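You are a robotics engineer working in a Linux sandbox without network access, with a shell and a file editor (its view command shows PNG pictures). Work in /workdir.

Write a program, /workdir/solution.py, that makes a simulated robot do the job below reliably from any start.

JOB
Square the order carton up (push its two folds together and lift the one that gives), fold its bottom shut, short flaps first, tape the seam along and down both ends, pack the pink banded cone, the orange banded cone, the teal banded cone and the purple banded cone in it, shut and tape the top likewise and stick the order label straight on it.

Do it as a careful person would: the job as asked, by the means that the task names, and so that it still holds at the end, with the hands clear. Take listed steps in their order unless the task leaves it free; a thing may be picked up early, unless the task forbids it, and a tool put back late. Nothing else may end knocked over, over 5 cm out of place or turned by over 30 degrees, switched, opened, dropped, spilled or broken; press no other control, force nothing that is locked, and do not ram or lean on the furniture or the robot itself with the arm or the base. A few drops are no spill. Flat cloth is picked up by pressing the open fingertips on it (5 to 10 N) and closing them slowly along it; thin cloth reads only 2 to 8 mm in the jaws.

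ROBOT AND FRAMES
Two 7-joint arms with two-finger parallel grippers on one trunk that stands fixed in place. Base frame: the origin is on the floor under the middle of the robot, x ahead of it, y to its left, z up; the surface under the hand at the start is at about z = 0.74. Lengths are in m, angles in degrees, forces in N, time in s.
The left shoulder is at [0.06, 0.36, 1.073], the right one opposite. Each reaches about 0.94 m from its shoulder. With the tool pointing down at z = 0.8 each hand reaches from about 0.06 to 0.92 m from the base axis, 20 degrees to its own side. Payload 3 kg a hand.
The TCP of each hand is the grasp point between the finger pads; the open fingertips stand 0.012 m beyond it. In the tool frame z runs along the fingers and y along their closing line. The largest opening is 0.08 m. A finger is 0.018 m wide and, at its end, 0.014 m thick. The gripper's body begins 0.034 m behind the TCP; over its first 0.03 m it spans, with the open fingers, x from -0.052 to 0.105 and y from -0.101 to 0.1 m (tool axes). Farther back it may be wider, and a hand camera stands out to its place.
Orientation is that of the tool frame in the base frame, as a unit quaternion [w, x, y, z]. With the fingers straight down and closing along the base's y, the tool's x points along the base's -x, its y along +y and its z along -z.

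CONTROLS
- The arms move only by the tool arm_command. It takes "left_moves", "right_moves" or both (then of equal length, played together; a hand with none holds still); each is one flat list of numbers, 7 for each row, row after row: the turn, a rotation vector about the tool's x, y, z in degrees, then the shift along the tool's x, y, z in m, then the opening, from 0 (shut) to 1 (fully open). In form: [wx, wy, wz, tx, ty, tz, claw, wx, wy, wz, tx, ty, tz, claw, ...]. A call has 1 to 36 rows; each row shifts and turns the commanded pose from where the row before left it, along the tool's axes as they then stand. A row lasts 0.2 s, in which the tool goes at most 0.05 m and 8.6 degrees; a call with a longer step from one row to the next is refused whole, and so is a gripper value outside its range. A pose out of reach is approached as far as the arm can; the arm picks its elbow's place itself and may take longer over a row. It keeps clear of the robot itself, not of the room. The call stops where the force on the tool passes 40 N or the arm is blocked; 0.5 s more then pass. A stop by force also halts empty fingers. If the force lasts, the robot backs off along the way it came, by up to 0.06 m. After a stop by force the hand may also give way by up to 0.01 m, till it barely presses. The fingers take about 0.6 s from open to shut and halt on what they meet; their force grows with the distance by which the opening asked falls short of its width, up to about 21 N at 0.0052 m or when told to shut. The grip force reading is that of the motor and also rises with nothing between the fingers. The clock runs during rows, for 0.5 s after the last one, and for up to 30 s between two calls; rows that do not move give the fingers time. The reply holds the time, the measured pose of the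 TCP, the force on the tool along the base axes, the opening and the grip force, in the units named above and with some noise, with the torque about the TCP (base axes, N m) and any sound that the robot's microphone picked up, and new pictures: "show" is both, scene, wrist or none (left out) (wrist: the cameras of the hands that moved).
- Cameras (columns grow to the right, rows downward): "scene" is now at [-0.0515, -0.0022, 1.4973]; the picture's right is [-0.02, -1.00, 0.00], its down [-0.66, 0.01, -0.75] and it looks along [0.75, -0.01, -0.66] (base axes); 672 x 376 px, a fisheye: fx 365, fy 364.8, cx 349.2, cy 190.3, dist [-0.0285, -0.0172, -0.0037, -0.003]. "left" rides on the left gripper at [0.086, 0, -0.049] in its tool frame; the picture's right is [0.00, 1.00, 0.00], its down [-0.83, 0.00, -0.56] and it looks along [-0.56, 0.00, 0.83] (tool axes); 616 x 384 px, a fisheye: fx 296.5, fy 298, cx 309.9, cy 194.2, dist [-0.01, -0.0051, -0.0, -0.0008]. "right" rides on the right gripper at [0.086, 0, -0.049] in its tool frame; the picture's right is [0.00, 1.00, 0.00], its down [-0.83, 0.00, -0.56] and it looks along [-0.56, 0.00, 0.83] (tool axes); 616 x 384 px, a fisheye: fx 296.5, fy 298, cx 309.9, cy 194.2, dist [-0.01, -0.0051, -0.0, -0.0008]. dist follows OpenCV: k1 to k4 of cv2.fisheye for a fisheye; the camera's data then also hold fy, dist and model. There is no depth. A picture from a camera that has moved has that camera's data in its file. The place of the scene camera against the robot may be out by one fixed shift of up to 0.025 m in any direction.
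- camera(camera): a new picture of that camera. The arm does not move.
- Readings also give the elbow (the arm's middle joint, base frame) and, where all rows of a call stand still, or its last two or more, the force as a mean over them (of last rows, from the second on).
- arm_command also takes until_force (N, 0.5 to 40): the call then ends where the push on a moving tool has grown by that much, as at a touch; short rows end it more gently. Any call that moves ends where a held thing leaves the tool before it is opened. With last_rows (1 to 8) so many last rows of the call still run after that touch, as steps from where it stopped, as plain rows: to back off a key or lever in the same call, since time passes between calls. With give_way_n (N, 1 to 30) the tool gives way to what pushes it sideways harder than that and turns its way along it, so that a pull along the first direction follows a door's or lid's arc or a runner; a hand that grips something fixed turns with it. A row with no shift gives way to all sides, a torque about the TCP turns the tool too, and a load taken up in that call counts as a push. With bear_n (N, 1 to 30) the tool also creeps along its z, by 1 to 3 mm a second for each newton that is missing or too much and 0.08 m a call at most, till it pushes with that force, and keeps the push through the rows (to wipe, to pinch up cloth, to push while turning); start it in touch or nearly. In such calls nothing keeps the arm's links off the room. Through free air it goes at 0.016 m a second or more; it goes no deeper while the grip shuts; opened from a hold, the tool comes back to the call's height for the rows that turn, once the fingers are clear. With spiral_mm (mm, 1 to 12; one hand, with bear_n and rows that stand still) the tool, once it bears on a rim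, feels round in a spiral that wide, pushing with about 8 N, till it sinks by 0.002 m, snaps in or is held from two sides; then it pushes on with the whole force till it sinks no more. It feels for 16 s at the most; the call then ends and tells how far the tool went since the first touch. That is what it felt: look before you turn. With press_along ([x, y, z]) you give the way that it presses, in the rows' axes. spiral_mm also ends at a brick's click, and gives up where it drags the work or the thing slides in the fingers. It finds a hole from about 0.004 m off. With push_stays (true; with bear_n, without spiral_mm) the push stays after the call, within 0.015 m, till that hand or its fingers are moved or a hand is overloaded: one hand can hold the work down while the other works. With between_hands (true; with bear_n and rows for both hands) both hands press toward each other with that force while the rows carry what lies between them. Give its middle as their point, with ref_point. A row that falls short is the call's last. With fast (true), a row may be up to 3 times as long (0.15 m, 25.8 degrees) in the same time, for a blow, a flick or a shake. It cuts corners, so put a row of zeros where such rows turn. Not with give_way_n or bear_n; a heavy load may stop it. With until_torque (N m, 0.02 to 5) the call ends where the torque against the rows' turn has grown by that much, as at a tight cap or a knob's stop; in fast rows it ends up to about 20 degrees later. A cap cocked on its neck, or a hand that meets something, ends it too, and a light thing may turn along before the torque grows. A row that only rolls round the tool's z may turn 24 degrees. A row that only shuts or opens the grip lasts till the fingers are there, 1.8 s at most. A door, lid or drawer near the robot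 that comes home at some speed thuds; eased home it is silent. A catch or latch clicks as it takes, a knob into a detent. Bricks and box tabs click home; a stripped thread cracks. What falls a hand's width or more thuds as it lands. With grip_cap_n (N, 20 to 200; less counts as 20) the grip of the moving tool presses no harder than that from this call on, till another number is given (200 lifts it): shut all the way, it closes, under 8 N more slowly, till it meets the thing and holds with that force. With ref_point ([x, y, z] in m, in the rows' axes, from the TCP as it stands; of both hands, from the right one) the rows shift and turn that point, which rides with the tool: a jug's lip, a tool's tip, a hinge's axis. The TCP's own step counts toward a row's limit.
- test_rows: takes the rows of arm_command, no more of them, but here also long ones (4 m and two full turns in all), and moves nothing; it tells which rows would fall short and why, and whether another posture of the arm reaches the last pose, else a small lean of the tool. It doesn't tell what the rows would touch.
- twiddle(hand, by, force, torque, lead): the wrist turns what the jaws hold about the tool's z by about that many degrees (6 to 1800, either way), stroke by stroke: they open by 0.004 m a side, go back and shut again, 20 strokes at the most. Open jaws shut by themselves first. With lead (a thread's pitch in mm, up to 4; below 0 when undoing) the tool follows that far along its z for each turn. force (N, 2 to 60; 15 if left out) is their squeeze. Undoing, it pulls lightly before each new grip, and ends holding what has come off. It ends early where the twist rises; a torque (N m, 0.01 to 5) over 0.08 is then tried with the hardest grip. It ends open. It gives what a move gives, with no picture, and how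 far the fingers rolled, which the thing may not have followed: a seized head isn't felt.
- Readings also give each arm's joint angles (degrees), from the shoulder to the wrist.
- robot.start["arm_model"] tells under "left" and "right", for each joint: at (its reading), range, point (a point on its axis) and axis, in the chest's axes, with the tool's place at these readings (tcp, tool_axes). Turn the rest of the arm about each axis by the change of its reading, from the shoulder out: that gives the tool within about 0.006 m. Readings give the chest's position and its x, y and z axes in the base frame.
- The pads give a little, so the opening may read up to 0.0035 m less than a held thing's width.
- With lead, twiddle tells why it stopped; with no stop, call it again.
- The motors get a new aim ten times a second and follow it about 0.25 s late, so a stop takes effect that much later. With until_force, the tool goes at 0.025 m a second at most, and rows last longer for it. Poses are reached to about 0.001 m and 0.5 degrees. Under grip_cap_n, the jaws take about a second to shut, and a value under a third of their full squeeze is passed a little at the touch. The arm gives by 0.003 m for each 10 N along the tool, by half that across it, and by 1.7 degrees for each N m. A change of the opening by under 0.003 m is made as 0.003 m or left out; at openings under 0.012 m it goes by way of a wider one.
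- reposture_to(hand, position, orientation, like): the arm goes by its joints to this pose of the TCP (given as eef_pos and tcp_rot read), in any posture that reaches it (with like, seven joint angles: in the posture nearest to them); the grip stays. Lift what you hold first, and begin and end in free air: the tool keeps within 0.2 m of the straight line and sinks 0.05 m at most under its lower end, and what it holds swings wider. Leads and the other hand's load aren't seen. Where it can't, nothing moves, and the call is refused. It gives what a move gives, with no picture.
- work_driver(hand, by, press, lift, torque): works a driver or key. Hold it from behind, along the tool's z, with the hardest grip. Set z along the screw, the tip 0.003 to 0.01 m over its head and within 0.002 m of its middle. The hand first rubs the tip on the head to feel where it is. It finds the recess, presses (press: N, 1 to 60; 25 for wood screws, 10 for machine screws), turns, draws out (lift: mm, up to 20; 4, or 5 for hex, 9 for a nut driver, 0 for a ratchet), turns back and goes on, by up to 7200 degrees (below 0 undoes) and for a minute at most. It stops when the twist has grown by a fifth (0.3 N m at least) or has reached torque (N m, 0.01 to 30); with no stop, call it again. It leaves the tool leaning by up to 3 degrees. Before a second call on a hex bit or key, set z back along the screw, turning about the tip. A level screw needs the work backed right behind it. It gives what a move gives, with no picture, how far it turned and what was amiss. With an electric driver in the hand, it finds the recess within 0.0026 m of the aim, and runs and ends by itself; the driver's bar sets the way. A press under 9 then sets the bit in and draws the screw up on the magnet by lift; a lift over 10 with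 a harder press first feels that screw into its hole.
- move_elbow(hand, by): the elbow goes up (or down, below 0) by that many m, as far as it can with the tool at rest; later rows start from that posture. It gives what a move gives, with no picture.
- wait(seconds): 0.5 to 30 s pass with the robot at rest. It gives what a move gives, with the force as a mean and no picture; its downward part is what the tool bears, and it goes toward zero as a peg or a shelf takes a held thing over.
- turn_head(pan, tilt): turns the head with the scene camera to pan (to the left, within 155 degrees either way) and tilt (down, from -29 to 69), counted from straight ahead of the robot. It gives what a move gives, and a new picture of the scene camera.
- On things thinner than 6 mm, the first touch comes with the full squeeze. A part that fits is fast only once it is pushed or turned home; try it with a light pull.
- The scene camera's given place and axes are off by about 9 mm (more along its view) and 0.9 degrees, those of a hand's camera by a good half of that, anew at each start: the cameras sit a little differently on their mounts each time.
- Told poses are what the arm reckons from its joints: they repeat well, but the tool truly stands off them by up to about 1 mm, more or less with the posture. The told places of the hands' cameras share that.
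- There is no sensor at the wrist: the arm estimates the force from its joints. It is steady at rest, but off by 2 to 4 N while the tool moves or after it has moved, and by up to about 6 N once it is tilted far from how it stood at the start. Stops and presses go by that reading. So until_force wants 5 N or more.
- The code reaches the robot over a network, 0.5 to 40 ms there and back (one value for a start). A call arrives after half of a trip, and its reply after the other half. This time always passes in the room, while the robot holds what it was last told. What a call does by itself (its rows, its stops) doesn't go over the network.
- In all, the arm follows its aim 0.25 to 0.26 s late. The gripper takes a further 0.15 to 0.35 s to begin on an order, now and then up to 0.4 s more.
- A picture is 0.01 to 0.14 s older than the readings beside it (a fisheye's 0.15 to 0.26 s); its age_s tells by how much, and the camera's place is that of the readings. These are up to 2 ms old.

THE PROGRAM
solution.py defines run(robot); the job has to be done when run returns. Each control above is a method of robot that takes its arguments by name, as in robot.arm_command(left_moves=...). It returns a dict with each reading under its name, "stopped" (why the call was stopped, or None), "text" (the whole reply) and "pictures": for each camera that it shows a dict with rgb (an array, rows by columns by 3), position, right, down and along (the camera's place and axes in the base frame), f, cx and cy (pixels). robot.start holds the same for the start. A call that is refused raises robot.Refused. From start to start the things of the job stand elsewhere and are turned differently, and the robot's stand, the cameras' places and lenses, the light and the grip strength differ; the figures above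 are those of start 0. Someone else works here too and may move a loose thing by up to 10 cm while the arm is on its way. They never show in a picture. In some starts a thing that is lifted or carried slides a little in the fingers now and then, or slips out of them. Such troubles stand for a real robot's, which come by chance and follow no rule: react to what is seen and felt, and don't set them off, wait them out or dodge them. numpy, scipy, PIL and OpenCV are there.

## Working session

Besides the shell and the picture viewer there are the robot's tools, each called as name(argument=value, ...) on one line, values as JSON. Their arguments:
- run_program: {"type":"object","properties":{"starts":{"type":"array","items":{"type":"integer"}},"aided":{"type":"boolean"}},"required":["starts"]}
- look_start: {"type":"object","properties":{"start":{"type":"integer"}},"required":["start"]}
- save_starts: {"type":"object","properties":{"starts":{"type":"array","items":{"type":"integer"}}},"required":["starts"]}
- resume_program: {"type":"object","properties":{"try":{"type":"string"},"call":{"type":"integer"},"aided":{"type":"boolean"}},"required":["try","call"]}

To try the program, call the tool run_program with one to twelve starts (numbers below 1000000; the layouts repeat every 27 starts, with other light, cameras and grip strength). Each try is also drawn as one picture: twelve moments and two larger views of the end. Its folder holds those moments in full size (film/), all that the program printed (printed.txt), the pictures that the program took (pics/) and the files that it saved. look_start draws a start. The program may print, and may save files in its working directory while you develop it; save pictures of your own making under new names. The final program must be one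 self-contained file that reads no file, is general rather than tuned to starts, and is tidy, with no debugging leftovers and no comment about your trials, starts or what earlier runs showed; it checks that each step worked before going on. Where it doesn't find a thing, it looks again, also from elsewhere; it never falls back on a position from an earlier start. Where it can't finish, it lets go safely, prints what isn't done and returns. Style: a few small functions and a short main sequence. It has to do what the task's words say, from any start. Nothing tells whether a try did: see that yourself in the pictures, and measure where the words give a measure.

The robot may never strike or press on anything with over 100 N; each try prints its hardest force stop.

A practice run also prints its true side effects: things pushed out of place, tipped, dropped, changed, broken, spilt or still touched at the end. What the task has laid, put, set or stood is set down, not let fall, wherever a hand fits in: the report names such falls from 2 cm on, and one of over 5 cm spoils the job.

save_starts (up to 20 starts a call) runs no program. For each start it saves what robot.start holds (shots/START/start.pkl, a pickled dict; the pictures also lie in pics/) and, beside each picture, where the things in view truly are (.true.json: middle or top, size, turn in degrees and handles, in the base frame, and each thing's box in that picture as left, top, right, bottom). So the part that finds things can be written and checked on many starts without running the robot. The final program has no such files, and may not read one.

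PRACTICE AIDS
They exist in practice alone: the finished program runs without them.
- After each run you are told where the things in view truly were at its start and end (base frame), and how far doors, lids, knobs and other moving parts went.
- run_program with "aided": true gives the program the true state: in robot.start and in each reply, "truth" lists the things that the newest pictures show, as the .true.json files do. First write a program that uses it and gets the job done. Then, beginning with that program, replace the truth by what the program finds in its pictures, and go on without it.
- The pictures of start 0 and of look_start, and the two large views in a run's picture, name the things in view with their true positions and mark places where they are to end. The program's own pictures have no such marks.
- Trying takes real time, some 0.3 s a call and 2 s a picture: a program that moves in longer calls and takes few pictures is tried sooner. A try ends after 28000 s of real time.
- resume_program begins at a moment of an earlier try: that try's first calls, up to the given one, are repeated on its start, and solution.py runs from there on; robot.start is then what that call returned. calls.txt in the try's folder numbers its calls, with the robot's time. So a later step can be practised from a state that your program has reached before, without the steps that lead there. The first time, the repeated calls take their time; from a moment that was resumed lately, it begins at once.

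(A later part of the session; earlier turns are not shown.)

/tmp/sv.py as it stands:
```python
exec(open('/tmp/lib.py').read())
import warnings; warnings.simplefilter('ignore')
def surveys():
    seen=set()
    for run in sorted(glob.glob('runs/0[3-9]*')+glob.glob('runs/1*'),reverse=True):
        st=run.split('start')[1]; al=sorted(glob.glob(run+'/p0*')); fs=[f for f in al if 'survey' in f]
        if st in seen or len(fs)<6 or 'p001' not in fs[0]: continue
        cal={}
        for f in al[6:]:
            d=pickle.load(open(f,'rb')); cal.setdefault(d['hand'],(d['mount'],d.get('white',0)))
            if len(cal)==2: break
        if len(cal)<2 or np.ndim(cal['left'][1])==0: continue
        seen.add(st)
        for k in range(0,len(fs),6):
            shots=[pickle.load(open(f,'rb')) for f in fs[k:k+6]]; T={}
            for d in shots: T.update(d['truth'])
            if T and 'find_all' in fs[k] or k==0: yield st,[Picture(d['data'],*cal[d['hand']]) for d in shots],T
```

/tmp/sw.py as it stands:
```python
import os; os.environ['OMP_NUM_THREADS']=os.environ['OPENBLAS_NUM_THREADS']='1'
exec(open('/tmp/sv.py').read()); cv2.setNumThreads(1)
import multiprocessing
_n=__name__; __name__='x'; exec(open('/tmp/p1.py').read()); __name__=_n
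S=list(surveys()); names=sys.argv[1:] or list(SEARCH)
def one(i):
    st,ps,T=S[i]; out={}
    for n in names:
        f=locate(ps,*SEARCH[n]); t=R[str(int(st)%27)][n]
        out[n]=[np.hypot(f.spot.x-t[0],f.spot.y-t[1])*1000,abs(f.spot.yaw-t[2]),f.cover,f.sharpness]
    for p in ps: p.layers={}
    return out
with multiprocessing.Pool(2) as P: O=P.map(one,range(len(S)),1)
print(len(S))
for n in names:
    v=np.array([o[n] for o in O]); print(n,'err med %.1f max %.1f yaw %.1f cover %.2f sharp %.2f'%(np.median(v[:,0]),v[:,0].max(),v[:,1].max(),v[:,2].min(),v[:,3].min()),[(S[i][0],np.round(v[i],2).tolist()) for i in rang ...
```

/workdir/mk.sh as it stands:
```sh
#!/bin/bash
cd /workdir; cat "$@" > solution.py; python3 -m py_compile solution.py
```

```bash
cd /workdir && cat src/f_seal.py
```

```text
PLACES = (0.02, 0.048), (-0.02, 0.016), (0.02, -0.016), (-0.02, -0.048)    # of the cones in the carton


def flap_angle(room, top, out):
    """Finds the carton and how far its short or long upper flaps are folded inward."""
    return room.look("carton", flaps_shape(top, out), (-80, 110)).angle


def fold_short(room, top):
    """Folds the short flaps so far in that they stay level."""
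    bot = room.bot
    for attempt in attempts("the short flaps would not stay folded", 4):
        angle, spot = flap_angle(room, top, X), room.spots["carton"]
        if angle > 85.5:
            return
        ready, most = short_pose(top, angle, 1, 0.012), 174 + 3 * attempt
        fold = [short_pose(top, a, 1) for a in [*np.linspace(angle, most, 15), most, most, most, 140, 120, 90]]
        bot.fly(spot.paths(pair(raised(ready, 0.035), ready, *fold[::4])), claw=1)
        if bot.move(spot.paths(pair(ready)), until_force=10):
            bot.move(spot.paths(pair(*fold, raised(fold[-1], 0.1))), step=0.02)


def bear_down(bot):
    """Holds the shut flaps, and with them the carton, down under the right hand; False if it meets nothing."""
    bot.pinning = "right"
    return bot.press({"right": -Z}, 22, 3400, 0.021)


def fold_long(room, top, angle):
    """Shuts the long flaps and leaves the right hand holding both of them down; False if something was in the way."""
    bot, spot = room.bot, room.spots["carton"]
    point, axes = long_pose(top, angle, 1, 0.015)
    fold = [long_pose(top, a, 1) for a in np.linspace(angle, 90, 12)] + [long_pose(top, 90, 1, -0.004)]
    across = [pin_pose(top, *place, 33, 0.002) for place in ((0, -0.039, 90), (0.045, -0.02, 100), (0.045, 0, 115))]
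    bot.fly(spot.paths(joined(pair((point - 0.09 * axes[:, 2] + Z * 0.04, axes), *fold[::4]), {"right": across})), claw=1)
    if not (bot.move(spot.paths(pair((point, axes))), step=0.03) and bot.move(spot.paths(pair(*fold)), step=0.02)):
        return False
    bot.move(spot.paths({"left": [pin_pose(top, 0, 0.043, -90, 38, -0.008)], "right": across[:1]}), step=0.01)
    bot.move(spot.paths({"right": across[1:]}), step=0.01, turn=4)
    held = bear_down(bot)
    bot.move(spot.paths({"left": [pin_pose(top, 0, t, -90, 38, up) for t, up in ((0.06, 0.03), (0.15, 0.12))]}))
    return held


def take_gun(room, side=1):
    """Takes the gun up by its handle; with its plate up (side -1), the fingers slant in under that."""
    bot, hover = room.bot, handle_pose(0.22, 0.09)
    point, axes = low = handle_pose() if side > 0 else handle_pose(-0.005, -0.008, 29)
    for _ in attempts("the tape gun could not be taken"):
        bot.fly(room.spots["gun"].paths({"left": [hover, low]}), claw=0.8)
        spot = room.approach("gun", gun_shape(side), "left", lambda spot: spot.pose(hover))
        bot.move({"left": spot.pose((point - 0.055 * axes[:, 2], axes))})
        if bot.move({"left": spot.pose(low)}, until_force=8) and 0.018 < bot.grip("left", 0) < 0.026:
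            bot.move({"left": spot.pose(raised(low, 0.1))}, step=0.02)
            if bot.move({"left": spot.pose(raised(low, 0.3))}) and bot.opening("left") > 0.018:
                return
        bot.grip("left", 0.8)


def turn_gun(bot):
    """Hangs the gun, which the left hand holds by its wrong side, from the right hand, and takes it back turned round."""
    def beside(gap, lean, roller=-Z):
        return vec(0.47, gap - 0.1, 1.24), frame(-Y, roller) @ rot(Y, lean)

    spin = [(vec(0.47, -0.1, 1.33), frame(-Z, x)) for x in (-Y, -X, Y)]
    bot.fly({"left": [beside(0.17, 26, X), beside(0.17, 26), beside(0, 26)], "right": [raised(spin[0], 0.06), *spin]})
    bot.grip("right", 0.8)
    bot.move({"left": [beside(0.17, 26), beside(0, 26)]})
    bot.move({"right": spin[0]}, step=0.02)
    must(bot.grip("right", 0) > 0.018, "the tape gun could not be handed over")
    bot.grip("left", 0.9)
    for hand, path in (("left", beside(0.17, 8)), ("right", spin), ("left", beside(0, 8))):
        bot.move({hand: path}, step=0.03)
    bot.grip("left", 0)
    bot.grip("right", 0.8)
    bot.shift({"right": Z * 0.06})
    bot.move({"left": [beside(0.17, 8), beside(0.17, 8, X)]})


def fetch_gun(room, top):
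    """Finds the gun that was lost, slides the carton clear of it and takes it up the right way round."""
    side = room.search_gun()
    bring(room, Need(high_clasp(top, 0.025), BOX, (-15, 25), "gun"), top, shut=True)
    take_gun(room, side)
    if side < 0:
        turn_gun(room.bot)


def gun_slip(bot):
    """How far the gun has slid and drooped in the left hand, as the camera there sees its roll of tape."""
    picture, (point, axes) = bot.picture("left"), bot.pose("left")

    def score(tries, size):
        turns = Rotation.from_euler("y", tries[:, 2:3], degrees=True).as_matrix() @ axes.T
        hubs, width = HUB + tries[:, None, :3] * [1, 1, 0], 0.0002 + 0.006 * size
        band, beside = (point + np.hstack([ring(hubs, 0.038 + way, 72), ring(hubs, 0.0535 - way, 72)]) @ turns
                        for way in (width, -width))
        step = np.linalg.norm(picture.sample(band) - picture.sample(beside), axis=-1)
        marks = step / (step + 0.3) + picture.sample(band, "tape")
        return np.nansum(marks, 1) / (np.isfinite(marks).sum(1) + 5)

    best = anneal(score, vec(-0.03, -0.004, -5, 0), vec(0.03, 0.004, 35, 0), 2000)
    must(bot.opening("left") > 0.018 and score(best[None], 0.3)[0] > 0.8, "the tape gun is not in the hand")
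    return {"slide": best[0], "droop": best[2]}


def put_gun(room):
    """Lays the held gun back in its place; False if it was lost."""
    bot, spot, ahead = room.bot, room.gun_place, 0
    if bot.claw["left"] > 0 or bot.opening("left") < 0.018:
        return False
    bot.fly(spot.paths({"left": [handle_pose(0.3), handle_pose()]}))
    with suppress(Failed):
        ahead = -gun_slip(bot)["slide"]
    bot.move({"left": spot.pose(handle_pose(0.11, ahead))})
    bot.move({"left": spot.pose(handle_pose(0.001, ahead))}, step=0.01)
    held, room.spots["gun"] = bot.opening("left") > 0.018, spot
    bot.grip("left", 0.8)
    bot.shift({"left": Z * 0.1})
    return held


def return_gun(room, top):
    for _ in attempts("the tape gun could not be put back", 4):
        if put_gun(room):
            return
        with suppress(Failed):
            fetch_gun(room, top)


class Taping:
    """The tape gun in the left hand at the carton's upper seam."""

    def __init__(self, room, top):
        self.bot, self.spot, self.top = room.bot, room.spots["carton"], top
        self.grasp, self.shut, self.pry = gun_slip(self.bot), self.bot.opening("left"), 0

    def roll(self, *places, step=0.005, turn=8):
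        poses = [self.spot.pose(roller_pose(self.top, *place, **self.grasp, pry=self.pry)) for place in places]
        self.bot.heard = ""
        must(self.bot.move({"left": poses}, step=step, turn=turn) and self.bot.opening("left") > 0.018, "the tape run broke off")
        return self.bot.heard

    def along_wall(self, way, places, effort):
        """Twists the roller onto an end wall, a little harder wherever the tape is not heard to go on."""
        self.pry = (3.5 + effort) * way
        for place in places:
            for _ in range(3):
                if "rip" in self.roll(place):
                    break
                self.pry += 1.5 * way

    def onto_top(self):
        """Takes the roller over the near corner and finds the height at which it bears on the flaps."""
        self.roll((-0.12, 0.008, -3), (-0.117, 0.019, -3))
        self.pry = (self.bot.opening("left") - self.shut) / PRYING
        self.roll((-0.099, 0.019, -3))
        must(self.bot.press({"left": -Z}, 7.9, 2850, 0.022), "the roller found no carton")
        sunk = self.bot.aim["left"][0][2] - self.spot.z - roller_pose(self.top, 0, 0.01, -3, **self.grasp)[0][2]
        self.spot, self.pry = self.spot.shifted(z=sunk), (self.bot.opening("left") - self.shut) / PRYING


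def run_tape(room, top, effort):
    """Rolls tape up the near wall, along the seam and down the far wall, and cuts it by tipping the gun."""
    bot, spot = room.bot, room.spots["carton"]
    side_pin = [spot.pose(pin_pose(top, 0, -0.058, 90, 38, up)) for up in (0.02, 0)]
    bot.fly(spot.paths({"left": [roller_pose(top, *place) for place in (*WAY_IN, (0, 0.01, 15), FAR_END[-1])]}))
    gun = Taping(room, top)
    gun.roll(*WAY_IN, step=0.045)
    gun.along_wall(1, NEAR_END, effort)
    gun.onto_top()
    gun.roll((-0.075, 0.01, -8))    # leaning back keeps the handle off the right wrist
    bot.move({"right": [raised(bot.aim["right"], 0.025), side_pin[0]]})
    bot.move({"right": side_pin[1]}, step=0.01)
    bear_down(bot)
    gun.roll((0, 0.01, 12), (0.104, 0.009, 25), step=0.008)
    gun.roll((0.118, 0.014, 35), (0.129, 0.008, 47), (0.129, -0.012, 58))
    gun.along_wall(-1, FAR_END, effort)
    any("snap" in gun.roll((0.121, -0.05, lean), turn=3) for lean in (40, 35, 30))
    gun.roll((0.145, -0.05, 40))
    gun.roll((0.145, 0.05, 25), WAY_IN[0], step=0.02)


def taped(room, pictures, line):
    """Whether there is tape along a line on the carton: its colour or, where it gleams, a change from the card beside it."""
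    tape, *bare = (room.spots["carton"].place(np.vstack([line + Y * t for t in ts]))
                   for ts in ((-0.006, 0.006), (-0.045, -0.045), (0.045, 0.045)))
    seen = []
    for picture in pictures:
        change = np.fmin(*(np.linalg.norm(picture.sample(tape) - picture.sample(beside), axis=-1) for beside in bare))
        seen.append((picture.sample(tape, "tape") > 0.5) | (change > 0.2))
    return np.any(seen, 0).mean() > 0.85


def tape_on_top(room, top):
    return taped(room, room.pictures, np.linspace(vec(-0.095, 0, top + 0.002), vec(0.095, 0, top + 0.002), 12))


def tape_down_end(room, top, end):
    """Whether the tape runs down the far (end 1) or near (-1) wall; its gloss can hide it from one side."""
    spot, pictures = room.spots["carton"], []
    leg = np.linspace(vec(0.109 * end, 0, top - 0.012), vec(0.109 * end, 0, top - 0.048), 3)
    for s, t, up in ((0.195, 0.01, 0.03), (0.21, 0.06, 0.1), (0.18, -0.01, 0.01)):
        view = spot.pose((vec(s * end, t, top + up), frame(-Z, Y)))
        room.bot.fly({"left": [raised(view, 0.1), view]}, claw=0)
        room.bot.move({"left": view})
        pictures.append(room.bot.picture("left"))
        if taped(room, pictures, leg):
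            return True
    return False


def seal(room, top):
    """Shuts and tapes the carton's upper end, short flaps first."""
    bot, begun, effort = room.bot, False, 0
    for _ in attempts("the seam could not be taped", 5):
        bot.pinning = None
        if begun:
            bring(room, sealing(top), top, shut=True)
        angle = 40 if begun else flap_angle(room, top, Y)
        if angle < 30:
            fold_short(room, top)
        if not fold_long(room, top, angle):
            continue
        begun, aimed_at = True, room.spots["carton"]
        if not room.look("carton", shut_shape(top), hands=["left"], reach=0.03).spot.near(aimed_at, 0.016, 8):
            continue    # the carton has slid, so the right hand may miss one flap
        with suppress(Failed):
            take_gun(room)
            run_tape(room, top, effort)
            effort += 4
        bot.pinning = None
        return_gun(room, top)
        room.look("carton", shut_shape(top))
        if tape_on_top(room, top) and all(tape_down_end(room, top, end) for end in (-1, 1)):
            return


def turn_over(room):
    """Turns the carton bottom down and takes it to a place where its top can be sealed."""
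    for _ in attempts("the carton could not be turned over"):
        wish = room.plan(sealing(UPRIGHT), bring(room, LIFTING, INVERTED, shut=True))[0]
        if flip(room, room.plan(LOWERING, wish)[0]):
            break
    bring(room, sealing(UPRIGHT), UPRIGHT, shut=False)


def splay(room):
    """Bends the top flaps outward, out of the packing hand's way."""
    bot, spot = room.bot, room.spots["carton"]
    for pose, most, rest in ((long_pose, -105, -50), (short_pose, -60, -20)):
        ready = pose(UPRIGHT, 0, -1, 0.008)
        bend = [pose(UPRIGHT, angle, -1) for angle in [*range(0, most - 1, -15), most + 20, rest]]
        bot.fly(spot.paths(pair(raised(ready, 0.07), *bend[::3])), claw=1)
        bot.move(spot.paths(pair(ready, *bend, raised(bend[-1], 0.08))), step=0.02)
    must(flap_angle(room, UPRIGHT, Y) < -35, "the top flaps would not stay open")


def pack(room, colour, place):
    """Stands a cone at that place (s, t) in the carton, and looks whether it is in."""
    (axes, pose), inside = packing_poses(*place), lattice(np.linspace(-0.1, 0.1, 51), np.linspace(-0.07, 0.07, 36), UPRIGHT)
    for attempt in cone_attempts(room, colour, "packed"):
        if attempt:
            flap_angle(room, UPRIGHT, Y)
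        spot = room.spots["open carton"] = room.spots["carton"]
        with suppress(Failed):
            held = pick_cone(room, colour, 0.086, [rot(Z, spot.yaw) @ axes], spot)
            put_cone(room.bot, spot.pose(pose), 0.21, back=(room.spots[colour].at(z=0.086), held))
        if min(np.nansum(picture.sample(spot.place(inside), colour)) for picture in room.overhead(spot, 0.45)) > 12:
            del room.spots[colour], room.spots["open carton"]
            return


def take_label(room):
    """Peels the label off its feeder by the end that stands proud."""
    bot, end = room.bot, vec(-0.053, 0, 0.082)
    for _ in attempts("the label could not be taken"):
        path = [label_pose(end + off, 35) for off in (Z * 0.1 - X * 0.06, -X * 0.05, 0)]
        bot.fly(joined(room.spots["label"].paths({"right": path}), room.spots["carton"].paths({"right": lay_path()})), claw=0.4)
        spot = room.approach("label", label_shape, "right", lambda spot: spot.pose(path[0]))
        bot.move({"right": spot.pose(path[1])})
        bot.move({"right": spot.pose(path[2])}, step=0.01)
        bot.grip("right", 0)
        bot.move({"right": [spot.pose(label_pose(end + (s, 0, z), 35)) for s, z in ((-0.01, 0.01), (-0.03, 0.05))]}, step=0.005)
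        bot.move({"right": spot.pose(label_pose(end + (-0.05, 0, 0.19), 35))}, step=0.01)
        bare = bot.picture("right").sample(spot.place(label_shape(0).patches["white"]), "slate")
        if np.nanmean(bare) > 0.4 or bot.opening("right") > 0.0002:
            return


def dab(bot, spot, s):
    """Presses the label on under the left fingertips."""
    bot.move({"left": [raised(bot.aim["left"], 0.02), *(spot.pose(dab_pose(s, up)) for up in (0.015, 0))]}, step=0.01)
    bot.press({"left": -Z}, 12, 3000, 0.02)


def hold_label(bot, spot):
    """Brings the left hand onto the far end of the label that the right hand still holds."""
    point, axes = dab_pose(0.04, 0.02)
    bot.pinning = "right"
    bot.fly(spot.paths({"left": [(point - 0.14 * axes[:, 2], axes), dab_pose(0.04), dab_pose(-0.04)]}), claw=0)
    bot.pinning = None
    bot.move({"left": spot.pose((point, axes))}, step=0.03)
    dab(bot, spot, 0.04)


def stick_label(room):
    """Rolls the label down on the carton's top and presses it on."""
    bot = room.bot
    spot = bring(room, LABELLING, UPRIGHT, shut=True)
    take_label(room)
    lay = lay_path()
    bot.move(spot.paths({"right": [raised(lay[0], 0.07), raised(lay[0], 0.02)]}), step=0.02, turn=4)
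    bot.move(spot.paths({"right": lay}), step=0.005)
    hold_label(bot, spot)
    bot.grip("right", 0.2)
    bot.move(spot.paths({"right": peel_path()}), step=0.005)
    bot.shift({"right": Z * 0.05 - spot.t * 0.2})
    for s in (0, -0.04):
        dab(bot, spot, s)
    place = room.spots["label"] = spot.shifted(0, LABEL_LINE)
    must(room.look("label", stuck_shape).spot.near(place, 0.03, 6), "the label is not straight")
```

```bash
cd /workdir && cp solution.py dev/solution_debug_111.py 2>/dev/null; ./mk.sh src/[a-z]_*.py && wc -l solution.py && python3 -m pyflakes solution.py 2>/dev/null; grep -n "print\|open(" solution.py; python3 /tmp/sw.py 2>&1 | tail -12
```

```text
1624 solution.py
606:# Boxes (s, s, t, t, z, z) to keep out of; those that end under the table's top count only for the carton's footprint.
786:def footprint(points):
945:BOX = footprint(corners(90, 0))
970:    thin, wide = (Spot(0, 0, 90 - diagonal(angle)[1], 0).place(footprint(corners(angle, 0))) for angle in (22, 125))
1144:    way = room.route(footprint(corners(angle, 0)), hanging, goal)
1622:            print("Stopped: %s. Not done: %s." % (trouble, ", ".join(name for name, _ in STEPS[number:])))
100
edge err med 1.4 max 52.1 yaw 0.0 cover 0.64 sharp 0.66 [('3021', [50.62, 0.0, 0.75, 0.77]), ('3018', [51.12, 0.0, 0.96, 0.79]), ('3017', [48.73, 0.0, 0.78, 0.76]), ('3011', [49.2, 0.0, 0.94, 0.76]), ('2998', [51.64, 0.0, 0.87, 0.76]), ('2997', [50.31, 0.0, 0.91, 0.7]), ('213', [50.56, 0.0, 0.77, 0.79]), ('2012', [52.14, 0.0, 0.96, 0.78]), ('1013', [50.8, 0.0, 0.93, 0.79]), ('1000', [51.48, 0.0, 0.85, 0.76]), ('210', [49.21, 0.0, 0.94, 0.81]), ('209', [49.35, 0.0, 0.81, 0.8]), ('216', [49.58, 0.0, 0.93, 0.77]), ('203', [50.76, 0.0, 0.92, 0.79]), ('190', [51.43, 0.0, 0.89, 0.79]), ('189', [51.17, 0.0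, 0.93, 0.78]), ('105', [48.32, 0.0, 0.72, 0.79]), ('101', [49.42, 0.0, 0.85, 0.76]), ('102', [51.17, 0.0, 0.94, 0.78]), ('0', [49.92, 0.0, 0.93, 0.77])]
leaflet err med 4.6 max 26.5 yaw 4.7 cover 0.71 sharp 0.63 [('3012', [25.93, 4.45, 0.89, 0.76]), ('3008', [19.34, 1.4, 0.95, 0.74]), ('3006', [21.81, 0.22, 0.82, 0.72]), ('1010', [19.82, 1.27, 0.95, 0.79]), ('231', [26.16, 4.41, 0.91, 0.77]), ('198', [26.47, 0.03, 0.96, 0.82]), ('177', [25.46, 4.67, 0.91, 0.75]), ('150', [25.36, 4.48, 0.95, 0.76]), ('119', [18.44, 0.92, 0.9, 0.74]), ('123', [24.54, 4.63, 0.88, 0.74]), ('105', [12.56, 0.54, 0.81, 0.72])]
gun err med 5.6 max 22.9 yaw 8.9 cover 0.81 sharp 0.61 [('3031', [13.43, 2.08, 0.89, 0.61]), ('3016', [22.92, 8.91, 0.81, 0.68]), ('3004', [14.39, 2.54, 0.92, 0.64]), ('2017', [19.36, 8.56, 0.95, 0.68]), ('2005', [14.15, 2.43, 0.92, 0.64]), ('1006', [14.8, 2.62, 0.92, 0.65]), ('235', [21.18, 8.93, 0.86, 0.68]), ('208', [18.96, 8.39, 0.96, 0.65]), ('198', [12.65, 4.81, 0.98, 0.66]), ('142', [12.88, 2.35, 0.92, 0.66]), ('119', [13.06, 1.92, 0.9, 0.66]), ('115', [12.11, 2.23, 0.93, 0.64]), ('105', [12.25, 0.2, 0.88, 0.68])]
label err med 1.3 max 3.8 yaw 2.6 cover 0.93 sharp 0.75 []
carton err med 1.2 max 3.9 yaw 0.7 cover 0.95 sharp 0.59 []
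pink err med 1.4 max 4.0 yaw 0.0 cover 0.61 sharp 0.59 []
orange err med 1.4 max 4.1 yaw 0.0 cover 0.62 sharp 0.56 []
teal err med 1.2 max 298.6 yaw 0.0 cover 0.00 sharp 0.49 [('3000', [298.59, 0.0, 0.0, 0.61])]
purple err med 1.5 max 23.0 yaw 0.0 cover 0.42 sharp 0.46 [('3016', [22.34, 0.0, 0.42, 0.46]), ('193', [23.01, 0.0, 0.42, 0.46])]
```

run_program(starts=[4050,4051,4052,4053,4054,4055,4056,4057,4058])

```text
start 4050: the program ran to its end; ended at 1184 s after 702 calls; force stops 0; side effects: none; picture: runs/112_start4050/film.png
truly, at the start (base frame, m): pink banded cone middle [0.464, -0.086, 0.787], turned -110.0 degrees; order carton inside top [0.523, 0.246, 0.818], turned -102.0 degrees; orange banded cone middle [0.514, -0.206, 0.787], turned 45.0 degrees; teal banded cone middle [0.559, -0.075, 0.787], turned 72.0 degrees; purple banded cone middle [0.384, -0.12, 0.787], turned 94.0 degrees; order label middle [0.684, -0.153, 0.815], turned -90.0 degrees; order carton left bottom flap middle [0.49, 0.284, 0.748], turned to 0.0 degrees (shut 90.0, open 0.0); order carton left wall middle [0.583, 0.264, 0.748], turned to 2.0 degrees (shut 90.0, open 0.0); order carton front bottom flap middle [0.48, 0.255, 0.742], turned to 0.0 degrees (shut 90.0, open 0.0); red tape gun middle [0.549, 0.434, 0.769], turned 1.0 degrees; order carton left top flap middle [0.676, 0.244, 0.748], turned to 0.0 degrees (shut 90.0, open 0.0); order carton front top flap middle [0.673, 0.214, 0.742], turned to 0.0 degrees (shut 90.0, open 0.0); order carton back bottom flap middle [0.449, 0.109, 0.751], turned to 0.0 degrees (shut 90.0, open 0.0); order carton back wall middle [0.545, 0.088, 0.751], turned to 178.0 degrees (shut 90.0, open 0.0);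 order carton right bottom flap middle [0.446, 0.079, 0.744], turned to -0.0 degrees (shut 90.0, open 0.0); order carton right wall middle [0.539, 0.058, 0.744], turned to 2.0 degrees (shut 90.0, open 0.0)
truly, at the end (base frame, m): order carton middle [0.478, 0.1, 0.802], turned 8.0 degrees; order label middle [0.5, -0.011, 0.867], turned -83.0 degrees; order carton front top flap middle [0.484, 0.062, 0.864], turned to 88.8 degrees (shut 90.0, open 0.0); order carton right top flap middle [0.555, 0.035, 0.859], turned to 89.6 degrees (shut 90.0, open 0.0); order carton back top flap middle [0.491, -0.015, 0.864], turned to 89.0 degrees (shut 90.0, open 0.0); order carton left top flap middle [0.419, 0.013, 0.859], turned to 89.7 degrees (shut 90.0, open 0.0); order carton back wall middle [0.496, -0.052, 0.802], turned to 88.6 degrees (shut 90.0, open 0.0)
truly, parts that move: order carton left bottom flap turns from 90 (shut) to 0 (open) degrees: 0 at the start, 0 to 99.8 on the way, 89.7 at the end; order carton left wall turns from 90 (shut) to 0 (open) degrees: 2 at the start, 2 to 135 on the way, 91.4 at the end; order carton front bottom flap turns from 90 (shut) to 0 (open) degrees: 0 at the start, -0.3 to 90.4 on the way, 90 at the end; order carton left top flap turns from 90 (shut) to 0 (open) degrees: 0 at the start, -24.3 to 90.7 on the way, 89.7 at the end; order carton front top flap turns from 90 (shut) to 0 (open) degrees: 0 at the start, -48.6 to 90.4 on the way, 88.8 at the end; order carton back bottom flap turns from 90 (shut) to 0 (open) degrees: 0 at the start, -21.9 to 90.3 on the way, 90 at the end; order carton back wall turns from 90 (shut) to 0 (open) degrees: 178 at the start, 45 to 178 on the way, 88.6 at the end; order carton right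 bottom flap turns from 90 (shut) to 0 (open) degrees: -0 at the start, -0 to 100.8 on the way, 89.7 at the end

start 4051: the program ran to its end; ended at 1194 s after 682 calls; force stops 0; side effects: none; picture: runs/112_start4051/film.png
truly, at the start (base frame, m): pink banded cone middle [0.445, -0.119, 0.787], turned 102.0 degrees; order carton inside top [0.47, 0.175, 0.818], turned -63.0 degrees; orange banded cone middle [0.586, -0.254, 0.787], turned -3.0 degrees; teal banded cone middle [0.525, -0.105, 0.787], turned 149.0 degrees; purple banded cone middle [0.512, -0.213, 0.787], turned -88.0 degrees; order label middle [0.674, -0.103, 0.815], turned -64.0 degrees; label feeder middle [0.698, -0.091, 0.777], turned -64.0 degrees; order carton left top flap middle [0.589, 0.27, 0.748], turned to 0.0 degrees (shut 90.0, open 0.0); order carton front top flap middle [0.606, 0.245, 0.742], turned to 0.0 degrees (shut 90.0, open 0.0); order carton left wall middle [0.505, 0.227, 0.748], turned to 2.0 degrees (shut 90.0, open 0.0); order carton back top flap middle [0.674, 0.111, 0.751], turned to 0.0 degrees (shut 90.0, open 0.0); order carton back bottom flap middle [0.498, 0.022, 0.751], turned to -0.0 degrees (shut 90.0, open 0.0); order carton back wall middle [0.586, 0.066, 0.751], turned to 178.0 degrees (shut 90.0, open 0.0); red tape gun middle [0.524, 0.422, 0.769], turned 2.0 degrees; order carton left bottom flap middle [0.42, 0.184, 0.748], turned to 0.0 degrees (shut 90.0, open 0.0); order carton front bottom flap middle [0.43, 0.155, 0.742], turned to 0.0 degrees (shut 90.0, open 0.0)
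truly, at the end (base frame, m): order carton middle [0.456, 0.103, 0.802], turned 7.0 degrees; order label middle [0.473, -0.011, 0.865], turned -84.0 degrees; order carton front top flap middle [0.46, 0.065, 0.863], turned to 90.2 degrees (shut 90.0, open 0.0); order carton right top flap middle [0.532, 0.036, 0.859], turned to 90.0 degrees (shut 90.0, open 0.0); order carton back top flap middle [0.466, -0.012, 0.863], turned to 90.3 degrees (shut 90.0, open 0.0); order carton left top flap middle [0.395, 0.017, 0.859], turned to 90.0 degrees (shut 90.0, open 0.0); order carton back wall middle [0.471, -0.05, 0.802], turned to 88.7 degrees (shut 90.0, open 0.0); red tape gun middle [0.523, 0.42, 0.769], turned 2.0 degrees
truly, parts that move: order carton left top flap turns from 90 (shut) to 0 (open) degrees: 0 at the start, -22.3 to 91.2 on the way, 90 at the end; order carton front top flap turns from 90 (shut) to 0 (open) degrees: 0 at the start, -48.4 to 90.4 on the way, 90.2 at the end; order carton left wall turns from 90 (shut) to 0 (open) degrees: 2 at the start, 2 to 135 on the way, 91.3 at the end; order carton back top flap turns from 90 (shut) to 0 (open) degrees: 0 at the start, -49 to 90.4 on the way, 90.3 at the end; order carton back bottom flap turns from 90 (shut) to 0 (open) degrees: -0 at the start, -14.5 to 90.3 on the way, 90 at the end; order carton back wall turns from 90 (shut) to 0 (open) degrees: 178 at the start, 45 to 178 on the way, 88.7 at the end; order carton left bottom flap turns from 90 (shut) to 0 (open) degrees: 0 at the start, 0 to 99.3 on the way, 89.7 at the end; order carton front bottom flap turns from 90 (shut) to 0 (open) degrees: 0 at the start, -1.4 to 90.4 on the way, 90 at the end

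start 4052: the program ran to its end; ended at 1397 s after 836 calls; force stops 0; side effects: none; picture: runs/112_start4052/film.png
truly, at the start (base frame, m): pink banded cone middle [0.403, -0.099, 0.787], turned 62.0 degrees; order carton inside top [0.525, 0.224, 0.818], turned -82.0 degrees; orange banded cone middle [0.569, -0.296, 0.787], turned 65.0 degrees; teal banded cone middle [0.474, -0.107, 0.787], turned 177.0 degrees; purple banded cone middle [0.438, -0.224, 0.787], turned -66.0 degrees; order label middle [0.659, -0.127, 0.815], turned -96.0 degrees; label feeder middle [0.685, -0.13, 0.777], turned -96.0 degrees; order carton left top flap middle [0.669, 0.275, 0.748], turned to 0.0 degrees (shut 90.0, open 0.0); order carton front top flap middle [0.677, 0.246, 0.742], turned to 0.0 degrees (shut 90.0, open 0.0); order carton back top flap middle [0.699, 0.098, 0.751], turned to 0.0 degrees (shut 90.0, open 0.0); order carton left wall middle [0.575, 0.261, 0.748], turned to 2.0 degrees (shut 90.0, open 0.0); order carton back wall middle [0.601, 0.083, 0.751], turned to 178.0 degrees (shut 90.0, open 0.0); order carton right bottom flap middle [0.512, 0.04, 0.744], turned to -0.0 degrees (shut 90.0, open 0.0); order carton right wall middle [0.606, 0.053, 0.744], turned to 2.0 degrees (shut 90.0, open 0.0); order carton back bottom flap middle [0.503, 0.069, 0.751], turned to 0.0 degrees (shut 90.0, open 0.0); order carton left bottom flap middle [0.481, 0.247, 0.748], turned to 0.0 degrees (shut 90.0, open 0.0)
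truly, at the end (base frame, m): order carton middle [0.482, 0.152, 0.802], turned 5.0 degrees; order label middle [0.502, 0.042, 0.865], turned -85.0 degrees; order carton front top flap middle [0.485, 0.114, 0.863], turned to 90.2 degrees (shut 90.0, open 0.0); order carton right top flap middle [0.555, 0.082, 0.859], turned to 90.0 degrees (shut 90.0, open 0.0); order carton left top flap middle [0.419, 0.068, 0.859], turned to 90.0 degrees (shut 90.0, open 0.0); order carton back top flap middle [0.489, 0.037, 0.863], turned to 90.3 degrees (shut 90.0, open 0.0); order carton left wall middle [0.381, 0.065, 0.802], turned to 91.4 degrees (shut 90.0, open 0.0)
truly, parts that move: order carton left top flap turns from 90 (shut) to 0 (open) degrees: 0 at the start, -22.9 to 90.8 on the way, 90 at the end; order carton front top flap turns from 90 (shut) to 0 (open) degrees: 0 at the start, -49 to 90.4 on the way, 90.2 at the end; order carton back top flap turns from 90 (shut) to 0 (open) degrees: 0 at the start, -48.5 to 90.4 on the way, 90.3 at the end; order carton left wall turns from 90 (shut) to 0 (open) degrees: 2 at the start, 2 to 135 on the way, 91.4 at the end; order carton back wall turns from 90 (shut) to 0 (open) degrees: 178 at the start, 45 to 178 on the way, 88.6 at the end; order carton right bottom flap turns from 90 (shut) to 0 (open) degrees: -0 at the start, -0 to 100.8 on the way, 89.7 at the end; order carton right wall turns from 90 (shut) to 0 (open) degrees: 2 at the start, 2 to 135 on the way, 91.4 at the end; order carton back bottom flap turns from 90 (shut) to 0 (open) degrees: 0 at the start, -24.7 to 90.3 on the way, 90 at the end

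start 4053: the program ran to its end; ended at 1218 s after 692 calls; force stops 0; side effects: none; picture: runs/112_start4053/film.png
truly, at the start (base frame, m): pink banded cone middle [0.589, -0.119, 0.787], turned 96.0 degrees; order carton inside top [0.597, 0.216, 0.818], turned -86.0 degrees; orange banded cone middle [0.497, -0.173, 0.787], turned 173.0 degrees; teal banded cone middle [0.84, 0.046, 0.787], turned 92.0 degrees; purple banded cone middle [0.631, -0.298, 0.787], turned 124.0 degrees; order label middle [0.767, -0.092, 0.815], turned -101.0 degrees; order carton left bottom flap middle [0.555, 0.243, 0.748], turned to 0.0 degrees (shut 90.0, open 0.0); order carton front bottom flap middle [0.553, 0.213, 0.742], turned to 0.0 degrees (shut 90.0, open 0.0); order carton left wall middle [0.649, 0.25, 0.748], turned to 2.0 degrees (shut 90.0, open 0.0); order carton back bottom flap middle [0.565, 0.063, 0.751], turned to 0.0 degrees (shut 90.0, open 0.0); order carton left top flap middle [0.744, 0.257, 0.748], turned to 0.0 degrees (shut 90.0, open 0.0); order carton back wall middle [0.663, 0.071, 0.751], turned to 178.0 degrees (shut 90.0, open 0.0); order carton front top flap middle [0.75, 0.228, 0.742], turned to 0.0 degrees (shut 90.0, open 0.0); order carton right bottom flap middle [0.571, 0.033, 0.744], turned to -0.0 degrees (shut 90.0, open 0.0); order carton right wall middle [0.666, 0.04, 0.744], turned to 2.0 degrees (shut 90.0, open 0.0); red tape gun middle [0.713, 0.419, 0.769], turned 2.0 degrees
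truly, at the end (base frame, m): order carton middle [0.554, 0.19, 0.802], turned 11.0 degrees; order label middle [0.58, 0.079, 0.865], turned -80.0 degrees; order carton front top flap middle [0.561, 0.152, 0.863], turned to 90.2 degrees (shut 90.0, open 0.0); order carton left top flap middle [0.5, 0.1, 0.859], turned to 90.0 degrees (shut 90.0, open 0.0); order carton right top flap middle [0.634, 0.128, 0.859], turned to 90.0 degrees (shut 90.0, open 0.0); order carton back top flap middle [0.573, 0.076, 0.863], turned to 90.3 degrees (shut 90.0, open 0.0); order carton left wall middle [0.462, 0.093, 0.802], turned to 91.3 degrees (shut 90.0, open 0.0); order carton right wall middle [0.672, 0.134, 0.802], turned to 91.3 degrees (shut 90.0, open 0.0)
truly, parts that move: order carton left bottom flap turns from 90 (shut) to 0 (open) degrees: 0 at the start, 0 to 99.1 on the way, 89.7 at the end; order carton front bottom flap turns from 90 (shut) to 0 (open) degrees: 0 at the start, 0 to 90.3 on the way, 90 at the end; order carton left wall turns from 90 (shut) to 0 (open) degrees: 2 at the start, 2 to 135 on the way, 91.3 at the end; order carton back bottom flap turns from 90 (shut) to 0 (open) degrees: 0 at the start, -17.4 to 90.3 on the way, 90 at the end; order carton left top flap turns from 90 (shut) to 0 (open) degrees: 0 at the start, -24.6 to 90.7 on the way, 90 at the end; order carton back wall turns from 90 (shut) to 0 (open) degrees: 178 at the start, 45 to 178 on the way, 88.7 at the end; order carton front top flap turns from 90 (shut) to 0 (open) degrees: 0 at the start, -48.9 to 90.4 on the way, 90.2 at the end; order carton right bottom flap turns from 90 (shut) to 0 (open) degrees: -0 at the start, -0 to 99.3 on the way, 89.7 at the end

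start 4054: the program ran to its end; ended at 1112 s after 656 calls; force stops 0; side effects: none; picture: runs/112_start4054/film.png
truly, at the start (base frame, m): pink banded cone middle [0.603, -0.298, 0.787], turned -167.0 degrees; order carton inside top [0.559, 0.003, 0.818], turned -55.0 degrees; orange banded cone middle [0.528, -0.409, 0.787], turned 29.0 degrees; teal banded cone middle [0.474, -0.309, 0.787], turned -25.0 degrees; purple banded cone middle [0.708, -0.437, 0.787], turned -36.0 degrees; order label middle [0.716, -0.272, 0.815], turned -93.0 degrees; order carton left bottom flap middle [0.509, 0.004, 0.748], turned to 0.0 degrees (shut 90.0, open 0.0); order carton front bottom flap middle [0.523, -0.022, 0.742], turned to 0.0 degrees (shut 90.0, open 0.0)
truly, at the end (base frame, m): order carton middle [0.494, 0.075, 0.802], turned 8.0 degrees; order label middle [0.514, -0.038, 0.865], turned -83.0 degrees; order carton back top flap middle [0.506, -0.04, 0.863], turned to 90.3 degrees (shut 90.0, open 0.0); order carton front top flap middle [0.499, 0.037, 0.863], turned to 90.2 degrees (shut 90.0, open 0.0); order carton left top flap middle [0.435, -0.012, 0.859], turned to 90.0 degrees (shut 90.0, open 0.0); order carton right top flap middle [0.57, 0.009, 0.859], turned to 90.0 degrees (shut 90.0, open 0.0); order carton back wall middle [0.511, -0.078, 0.802], turned to 88.7 degrees (shut 90.0, open 0.0); red tape gun middle [0.638, 0.273, 0.769], turned 2.0 degrees
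truly, parts that move: order carton left bottom flap turns from 90 (shut) to 0 (open) degrees: 0 at the start, 0 to 97.1 on the way, 89.7 at the end; order carton front bottom flap turns from 90 (shut) to 0 (open) degrees: 0 at the start, -1.4 to 90.3 on the way, 90 at the end; order carton back bottom flap turns from 90 (shut) to 0 (open) degrees: 0 at the start, -19.9 to 90.3 on the way, 90 at the end; order carton back wall turns from 90 (shut) to 0 (open) degrees: 178 at the start, 45 to 178 on the way, 88.7 at the end; order carton left wall turns from 90 (shut) to 0 (open) degrees: 2 at the start, 2 to 135 on the way, 91.3 at the end; order carton back top flap turns from 90 (shut) to 0 (open) degrees: 0 at the start, -48.7 to 90.4 on the way, 90.3 at the end; order carton left top flap turns from 90 (shut) to 0 (open) degrees: 0 at the start, -24 to 90.8 on the way, 90 at the end; order carton front top flap turns from 90 (shut) to 0 (open) degrees: 0 at the start, -48.8 to 90.4 on the way, 90.2 at the end

start 4055: the program ran to its end; ended at 1355 s after 858 calls; force stops 0; side effects: none; picture: runs/112_start4055/film.png
truly, at the start (base frame, m): pink banded cone middle [0.436, -0.171, 0.787], turned -152.0 degrees; order carton inside top [0.605, 0.129, 0.818], turned -115.0 degrees; orange banded cone middle [0.512, -0.219, 0.787], turned -71.0 degrees; teal banded cone middle [0.622, -0.351, 0.787], turned -22.0 degrees; purple banded cone middle [0.731, -0.286, 0.787], turned 11.0 degrees; order label middle [0.737, -0.144, 0.815], turned -112.0 degrees; order carton left wall middle [0.667, 0.133, 0.748], turned to 2.0 degrees (shut 90.0, open 0.0); order carton left bottom flap middle [0.581, 0.173, 0.748], turned to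 0.0 degrees (shut 90.0, open 0.0); order carton left top flap middle [0.753, 0.092, 0.748], turned to 0.0 degrees (shut 90.0, open 0.0); order carton front bottom flap middle [0.565, 0.148, 0.742], turned to 0.0 degrees (shut 90.0, open 0.0); order carton front top flap middle [0.744, 0.064, 0.742], turned to 0.0 degrees (shut 90.0, open 0.0); order carton back wall middle [0.591, -0.03, 0.751], turned to 178.0 degrees (shut 90.0, open 0.0); order carton back bottom flap middle [0.501, 0.012, 0.751], turned to 0.0 degrees (shut 90.0, open 0.0); order carton right wall middle [0.578, -0.057, 0.744], turned to 2.0 degrees (shut 90.0, open 0.0); order carton right top flap middle [0.664, -0.098, 0.744], turned to -0.0 degrees (shut 90.0, open 0.0); order carton back top flap middle [0.68, -0.072, 0.751], turned to 0.0 degrees (shut 90.0, open 0.0)
truly, at the end (base frame, m): order carton middle [0.463, 0.06, 0.802], turned 4.0 degrees; pink banded cone middle [0.475, 0.032, 0.793], turned -154.0 degrees; order carton inside top [0.469, -0.017, 0.748], turned 4.0 degrees; orange banded cone middle [0.452, -0.003, 0.793], turned -79.0 degrees; teal banded cone middle [0.619, -0.163, 0.758], turned -79.0 degrees; purple banded cone middle [0.555, -0.7, 0.787], turned 6.0 degrees; order label middle [0.737, -0.144, 0.815], turned -112.0 degrees; order carton back top flap middle [0.47, -0.125, 0.885], turned to -54.4 degrees (shut 90.0, open 0.0); order carton front top flap middle [0.461, 0.088, 0.888], turned to -48.2 degrees (shut 90.0, open 0.0); order carton left top flap middle [0.343, -0.026, 0.894], turned to -23.6 degrees (shut 90.0, open 0.0); order carton right top flap middle [0.605, -0.008, 0.879], turned to -59.2 degrees (shut 90.0, open 0.0); order carton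 back wall middle [0.468, -0.094, 0.802], turned to 87.6 degrees (shut 90.0, open 0.0); red tape gun middle [0.589, 0.386, 0.769], turned 1.0 degrees
truly, parts that move: order carton left wall turns from 90 (shut) to 0 (open) degrees: 2 at the start, 2 to 135 on the way, 92.4 at the end; order carton left bottom flap turns from 90 (shut) to 0 (open) degrees: 0 at the start, 0 to 98.7 on the way, 89.7 at the end; order carton left top flap turns from 90 (shut) to 0 (open) degrees: 0 at the start, -23.9 to 0 on the way, -23.6 at the end; order carton front bottom flap turns from 90 (shut) to 0 (open) degrees: 0 at the start, -1.4 to 90.4 on the way, 90.1 at the end; order carton front top flap turns from 90 (shut) to 0 (open) degrees: 0 at the start, -48.7 to 2.5 on the way, -48.2 at the end; order carton back wall turns from 90 (shut) to 0 (open) degrees: 178 at the start, 45 to 178 on the way, 87.6 at the end; order carton back bottom flap turns from 90 (shut) to 0 (open) degrees: 0 at the start, -14.5 to 90.3 on the way, 90 at the end; order carton right wall turns from 90 (shut) to 0 (open) degrees: 2 at the start, 2 to 135 on the way, 92.4 at the end
Stopped: the teal cone could not be stood up again. Not done: pack the cones, shut and tape the top, stick the label on.

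start 4056: the program ran to its end; ended at 1128 s after 656 calls; force stops 0; side effects: none; picture: runs/112_start4056/film.png
truly, at the start (base frame, m): pink banded cone middle [0.464, -0.232, 0.787], turned 81.0 degrees; order carton inside top [0.459, 0.168, 0.819], turned -70.0 degrees; orange banded cone middle [0.449, -0.121, 0.787], turned 49.0 degrees; teal banded cone middle [0.589, -0.11, 0.787], turned -87.0 degrees; purple banded cone middle [0.527, -0.293, 0.787], turned -89.0 degrees; order label middle [0.743, -0.155, 0.815], turned -86.0 degrees; order carton back wall middle [0.562, 0.046, 0.751], turned to 178.0 degrees (shut 90.0, open 0.0); order carton left wall middle [0.5, 0.215, 0.748], turned to 2.0 degrees (shut 90.0, open 0.0); order carton back top flap middle [0.655, 0.081, 0.751], turned to 0.0 degrees (shut 90.0, open 0.0); order carton left top flap middle [0.589, 0.248, 0.748], turned to 0.0 degrees (shut 90.0, open 0.0); order carton front top flap middle [0.603, 0.221, 0.742], turned to -0.0 degrees (shut 90.0, open 0.0); order carton right wall middle [0.572, 0.018, 0.744], turned to 2.0 degrees (shut 90.0, open 0.0); order carton left bottom flap middle [0.411, 0.183, 0.748], turned to 0.0 degrees (shut 90.0, open 0.0); order carton right top flap middle [0.661, 0.051, 0.744], turned to -0.0 degrees (shut 90.0, open 0.0); order carton back bottom flap middle [0.469, 0.012, 0.751], turned to 0.0 degrees (shut 90.0, open 0.0); order carton front bottom flap middle [0.417, 0.153, 0.742], turned to -0.0 degrees (shut 90.0, open 0.0)
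truly, at the end (base frame, m): order carton middle [0.495, 0.051, 0.802], turned 8.0 degrees; order label middle [0.514, -0.063, 0.865], turned -83.0 degrees; order carton back top flap middle [0.508, -0.064, 0.863], turned to 90.3 degrees (shut 90.0, open 0.0); order carton left top flap middle [0.437, -0.036, 0.859], turned to 90.0 degrees (shut 90.0, open 0.0); order carton front top flap middle [0.501, 0.013, 0.863], turned to 90.3 degrees (shut 90.0, open 0.0); order carton back wall middle [0.513, -0.102, 0.802], turned to 88.7 degrees (shut 90.0, open 0.0); order carton right top flap middle [0.572, -0.015, 0.859], turned to 90.0 degrees (shut 90.0, open 0.0); red tape gun middle [0.595, 0.386, 0.769], turned 0.0 degrees
truly, parts that move: order carton back wall turns from 90 (shut) to 0 (open) degrees: 178 at the start, 45 to 178 on the way, 88.7 at the end; order carton left wall turns from 90 (shut) to 0 (open) degrees: 2 at the start, 2 to 135 on the way, 91.3 at the end; order carton back top flap turns from 90 (shut) to 0 (open) degrees: 0 at the start, -49.2 to 90.4 on the way, 90.3 at the end; order carton left top flap turns from 90 (shut) to 0 (open) degrees: 0 at the start, -21.2 to 92.1 on the way, 90 at the end; order carton front top flap turns from 90 (shut) to 0 (open) degrees: -0 at the start, -49 to 90.5 on the way, 90.3 at the end; order carton right wall turns from 90 (shut) to 0 (open) degrees: 2 at the start, 2 to 135 on the way, 91.3 at the end; order carton left bottom flap turns from 90 (shut) to 0 (open) degrees: 0 at the start, 0 to 98.4 on the way, 89.7 at the end; order carton right top flap turns from 90 (shut) to 0 (open) degrees: -0 at the start, -27.2 to 93.8 on the way, 90 at the end

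start 4057: the program ran to its end; ended at 1218 s after 756 calls; force stops 0; side effects: none; picture: runs/112_start4057/film.png
truly, at the start (base frame, m): pink banded cone middle [0.88, -0.23, 0.787], turned 104.0 degrees; order carton inside top [0.584, 0.044, 0.818], turned -77.0 degrees; orange banded cone middle [0.635, -0.274, 0.787], turned -136.0 degrees; teal banded cone middle [0.554, -0.25, 0.787], turned -117.0 degrees; purple banded cone middle [0.653, -0.453, 0.787], turned -73.0 degrees; order label middle [0.783, -0.354, 0.815], turned -102.0 degrees; order carton left bottom flap middle [0.538, 0.065, 0.748], turned to 0.0 degrees (shut 90.0, open 0.0); order carton front bottom flap middle [0.541, 0.034, 0.742], turned to 0.0 degrees (shut 90.0, open 0.0); order carton back bottom flap middle [0.574, -0.112, 0.751], turned to 0.0 degrees (shut 90.0, open 0.0); order carton left wall middle [0.631, 0.085, 0.748], turned to 2.0 degrees (shut 90.0, open 0.0); label feeder middle [0.808, -0.359, 0.777], turned -102.0 degrees; order carton back wall middle [0.67, -0.09, 0.751], turned to 178.0 degrees (shut 90.0, open 0.0); order carton right wall middle [0.677, -0.12, 0.744], turned to 2.0 degrees (shut 90.0, open 0.0)
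truly, at the end (base frame, m): order carton middle [0.565, 0.092, 0.802], turned 22.0 degrees; pink banded cone middle [0.691, -0.089, 0.758], turned 135.0 degrees; order carton inside top [0.594, 0.021, 0.748], turned 22.0 degrees; orange banded cone middle [0.583, -0.7, 0.787], turned -137.0 degrees; teal banded cone middle [0.653, -0.599, 0.787], turned -117.0 degrees; purple banded cone middle [0.543, -0.601, 0.787], turned -72.0 degrees; order label middle [0.783, -0.354, 0.815], turned -102.0 degrees; order carton front top flap middle [0.555, 0.119, 0.888], turned to -48.7 degrees (shut 90.0, open 0.0); order carton back top flap middle [0.626, -0.079, 0.889], turned to -47.7 degrees (shut 90.0, open 0.0); order carton left top flap middle [0.477, -0.025, 0.894], turned to -24.0 degrees (shut 90.0, open 0.0); order carton right top flap middle [0.705, 0.064, 0.894], turned to -24.1 degrees (shut 90.0, open 0.0)
truly, parts that move: order carton left bottom flap turns from 90 (shut) to 0 (open) degrees: 0 at the start, 0 to 97.5 on the way, 89.9 at the end; order carton front bottom flap turns from 90 (shut) to 0 (open) degrees: 0 at the start, -1.4 to 90.3 on the way, 90.2 at the end; order carton back bottom flap turns from 90 (shut) to 0 (open) degrees: 0 at the start, -24.2 to 90.3 on the way, 90.1 at the end; order carton left wall turns from 90 (shut) to 0 (open) degrees: 2 at the start, 2 to 135 on the way, 92.4 at the end; order carton back wall turns from 90 (shut) to 0 (open) degrees: 178 at the start, 45 to 178 on the way, 87.6 at the end; order carton right wall turns from 90 (shut) to 0 (open) degrees: 2 at the start, 2 to 135 on the way, 92.4 at the end; order carton back top flap turns from 90 (shut) to 0 (open) degrees: 0 at the start, -48.1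 to 2.5 on the way, -47.7 at the end; order carton left top flap turns from 90 (shut) to 0 (open) degrees: 0 at the start, -24.1 to 0 on the way, -24 at the end
Stopped: the pink cone could not be packed. Not done: pack the cones, shut and tape the top, stick the label on.

start 4058: the program ran to its end; ended at 1169 s after 659 calls; force stops 0; side effects: none; picture: runs/112_start4058/film.png
truly, at the start (base frame, m): pink banded cone middle [0.517, -0.244, 0.787], turned -53.0 degrees; order carton inside top [0.676, 0.176, 0.819], turned -104.0 degrees; orange banded cone middle [0.525, -0.142, 0.787], turned 1.0 degrees; teal banded cone middle [0.671, -0.208, 0.787], turned 94.0 degrees; purple banded cone middle [0.667, -0.336, 0.787], turned 74.0 degrees; order label middle [0.801, -0.2, 0.815], turned -86.0 degrees; order carton back bottom flap middle [0.598, 0.041, 0.751], turned to 0.0 degrees (shut 90.0, open 0.0); order carton left bottom flap middle [0.644, 0.215, 0.748], turned to 0.0 degrees (shut 90.0, open 0.0); order carton front bottom flap middle [0.633, 0.186, 0.742], turned to -0.0 degrees (shut 90.0, open 0.0); order carton back wall middle [0.694, 0.017, 0.751], turned to 178.0 degrees (shut 90.0, open 0.0); order carton right bottom flap middle [0.594, 0.011, 0.744], turned to -0.0 degrees (shut 90.0, open 0.0); order carton left wall middle [0.736, 0.192, 0.748], turned to 2.0 degrees (shut 90.0, open 0.0); order carton right wall middle [0.686, -0.012, 0.744], turned to 2.0 degrees (shut 90.0, open 0.0); order carton back top flap middle [0.79, -0.006, 0.751], turned to 0.0 degrees (shut 90.0, open 0.0); order carton left top flap middle [0.828, 0.17, 0.748], turned to 0.0 degrees (shut 90.0, open 0.0); order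 carton front top flap middle [0.825, 0.14, 0.742], turned to -0.0 degrees (shut 90.0, open 0.0)
truly, at the end (base frame, m): order carton middle [0.53, 0.131, 0.802], turned 16.0 degrees; order label middle [0.568, 0.023, 0.866], turned -75.0 degrees; order carton front top flap middle [0.541, 0.094, 0.863], turned to 90.2 degrees (shut 90.0, open 0.0); order carton right top flap middle [0.615, 0.076, 0.859], turned to 90.0 degrees (shut 90.0, open 0.0); order carton left top flap middle [0.483, 0.037, 0.859], turned to 90.0 degrees (shut 90.0, open 0.0); order carton back top flap middle [0.558, 0.019, 0.863], turned to 90.3 degrees (shut 90.0, open 0.0)
truly, parts that move: order carton back bottom flap turns from 90 (shut) to 0 (open) degrees: 0 at the start, -15.4 to 90.3 on the way, 90 at the end; order carton left bottom flap turns from 90 (shut) to 0 (open) degrees: 0 at the start, 0 to 97.3 on the way, 89.7 at the end; order carton front bottom flap turns from 90 (shut) to 0 (open) degrees: -0 at the start, -1.4 to 90.3 on the way, 90 at the end; order carton back wall turns from 90 (shut) to 0 (open) degrees: 178 at the start, 45 to 178 on the way, 88.6 at the end; order carton right bottom flap turns from 90 (shut) to 0 (open) degrees: -0 at the start, -0 to 98.7 on the way, 89.7 at the end; order carton left wall turns from 90 (shut) to 0 (open) degrees: 2 at the start, 2 to 135 on the way, 91.4 at the end; order carton right wall turns from 90 (shut) to 0 (open) degrees: 2 at the start, 2 to 135 on the way, 91.4 at the end; order carton back top flap turns from 90 (shut) to 0 (open) degrees: 0 at the start, -47.9 to 90.4 on the way, 90.3 at the end
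```

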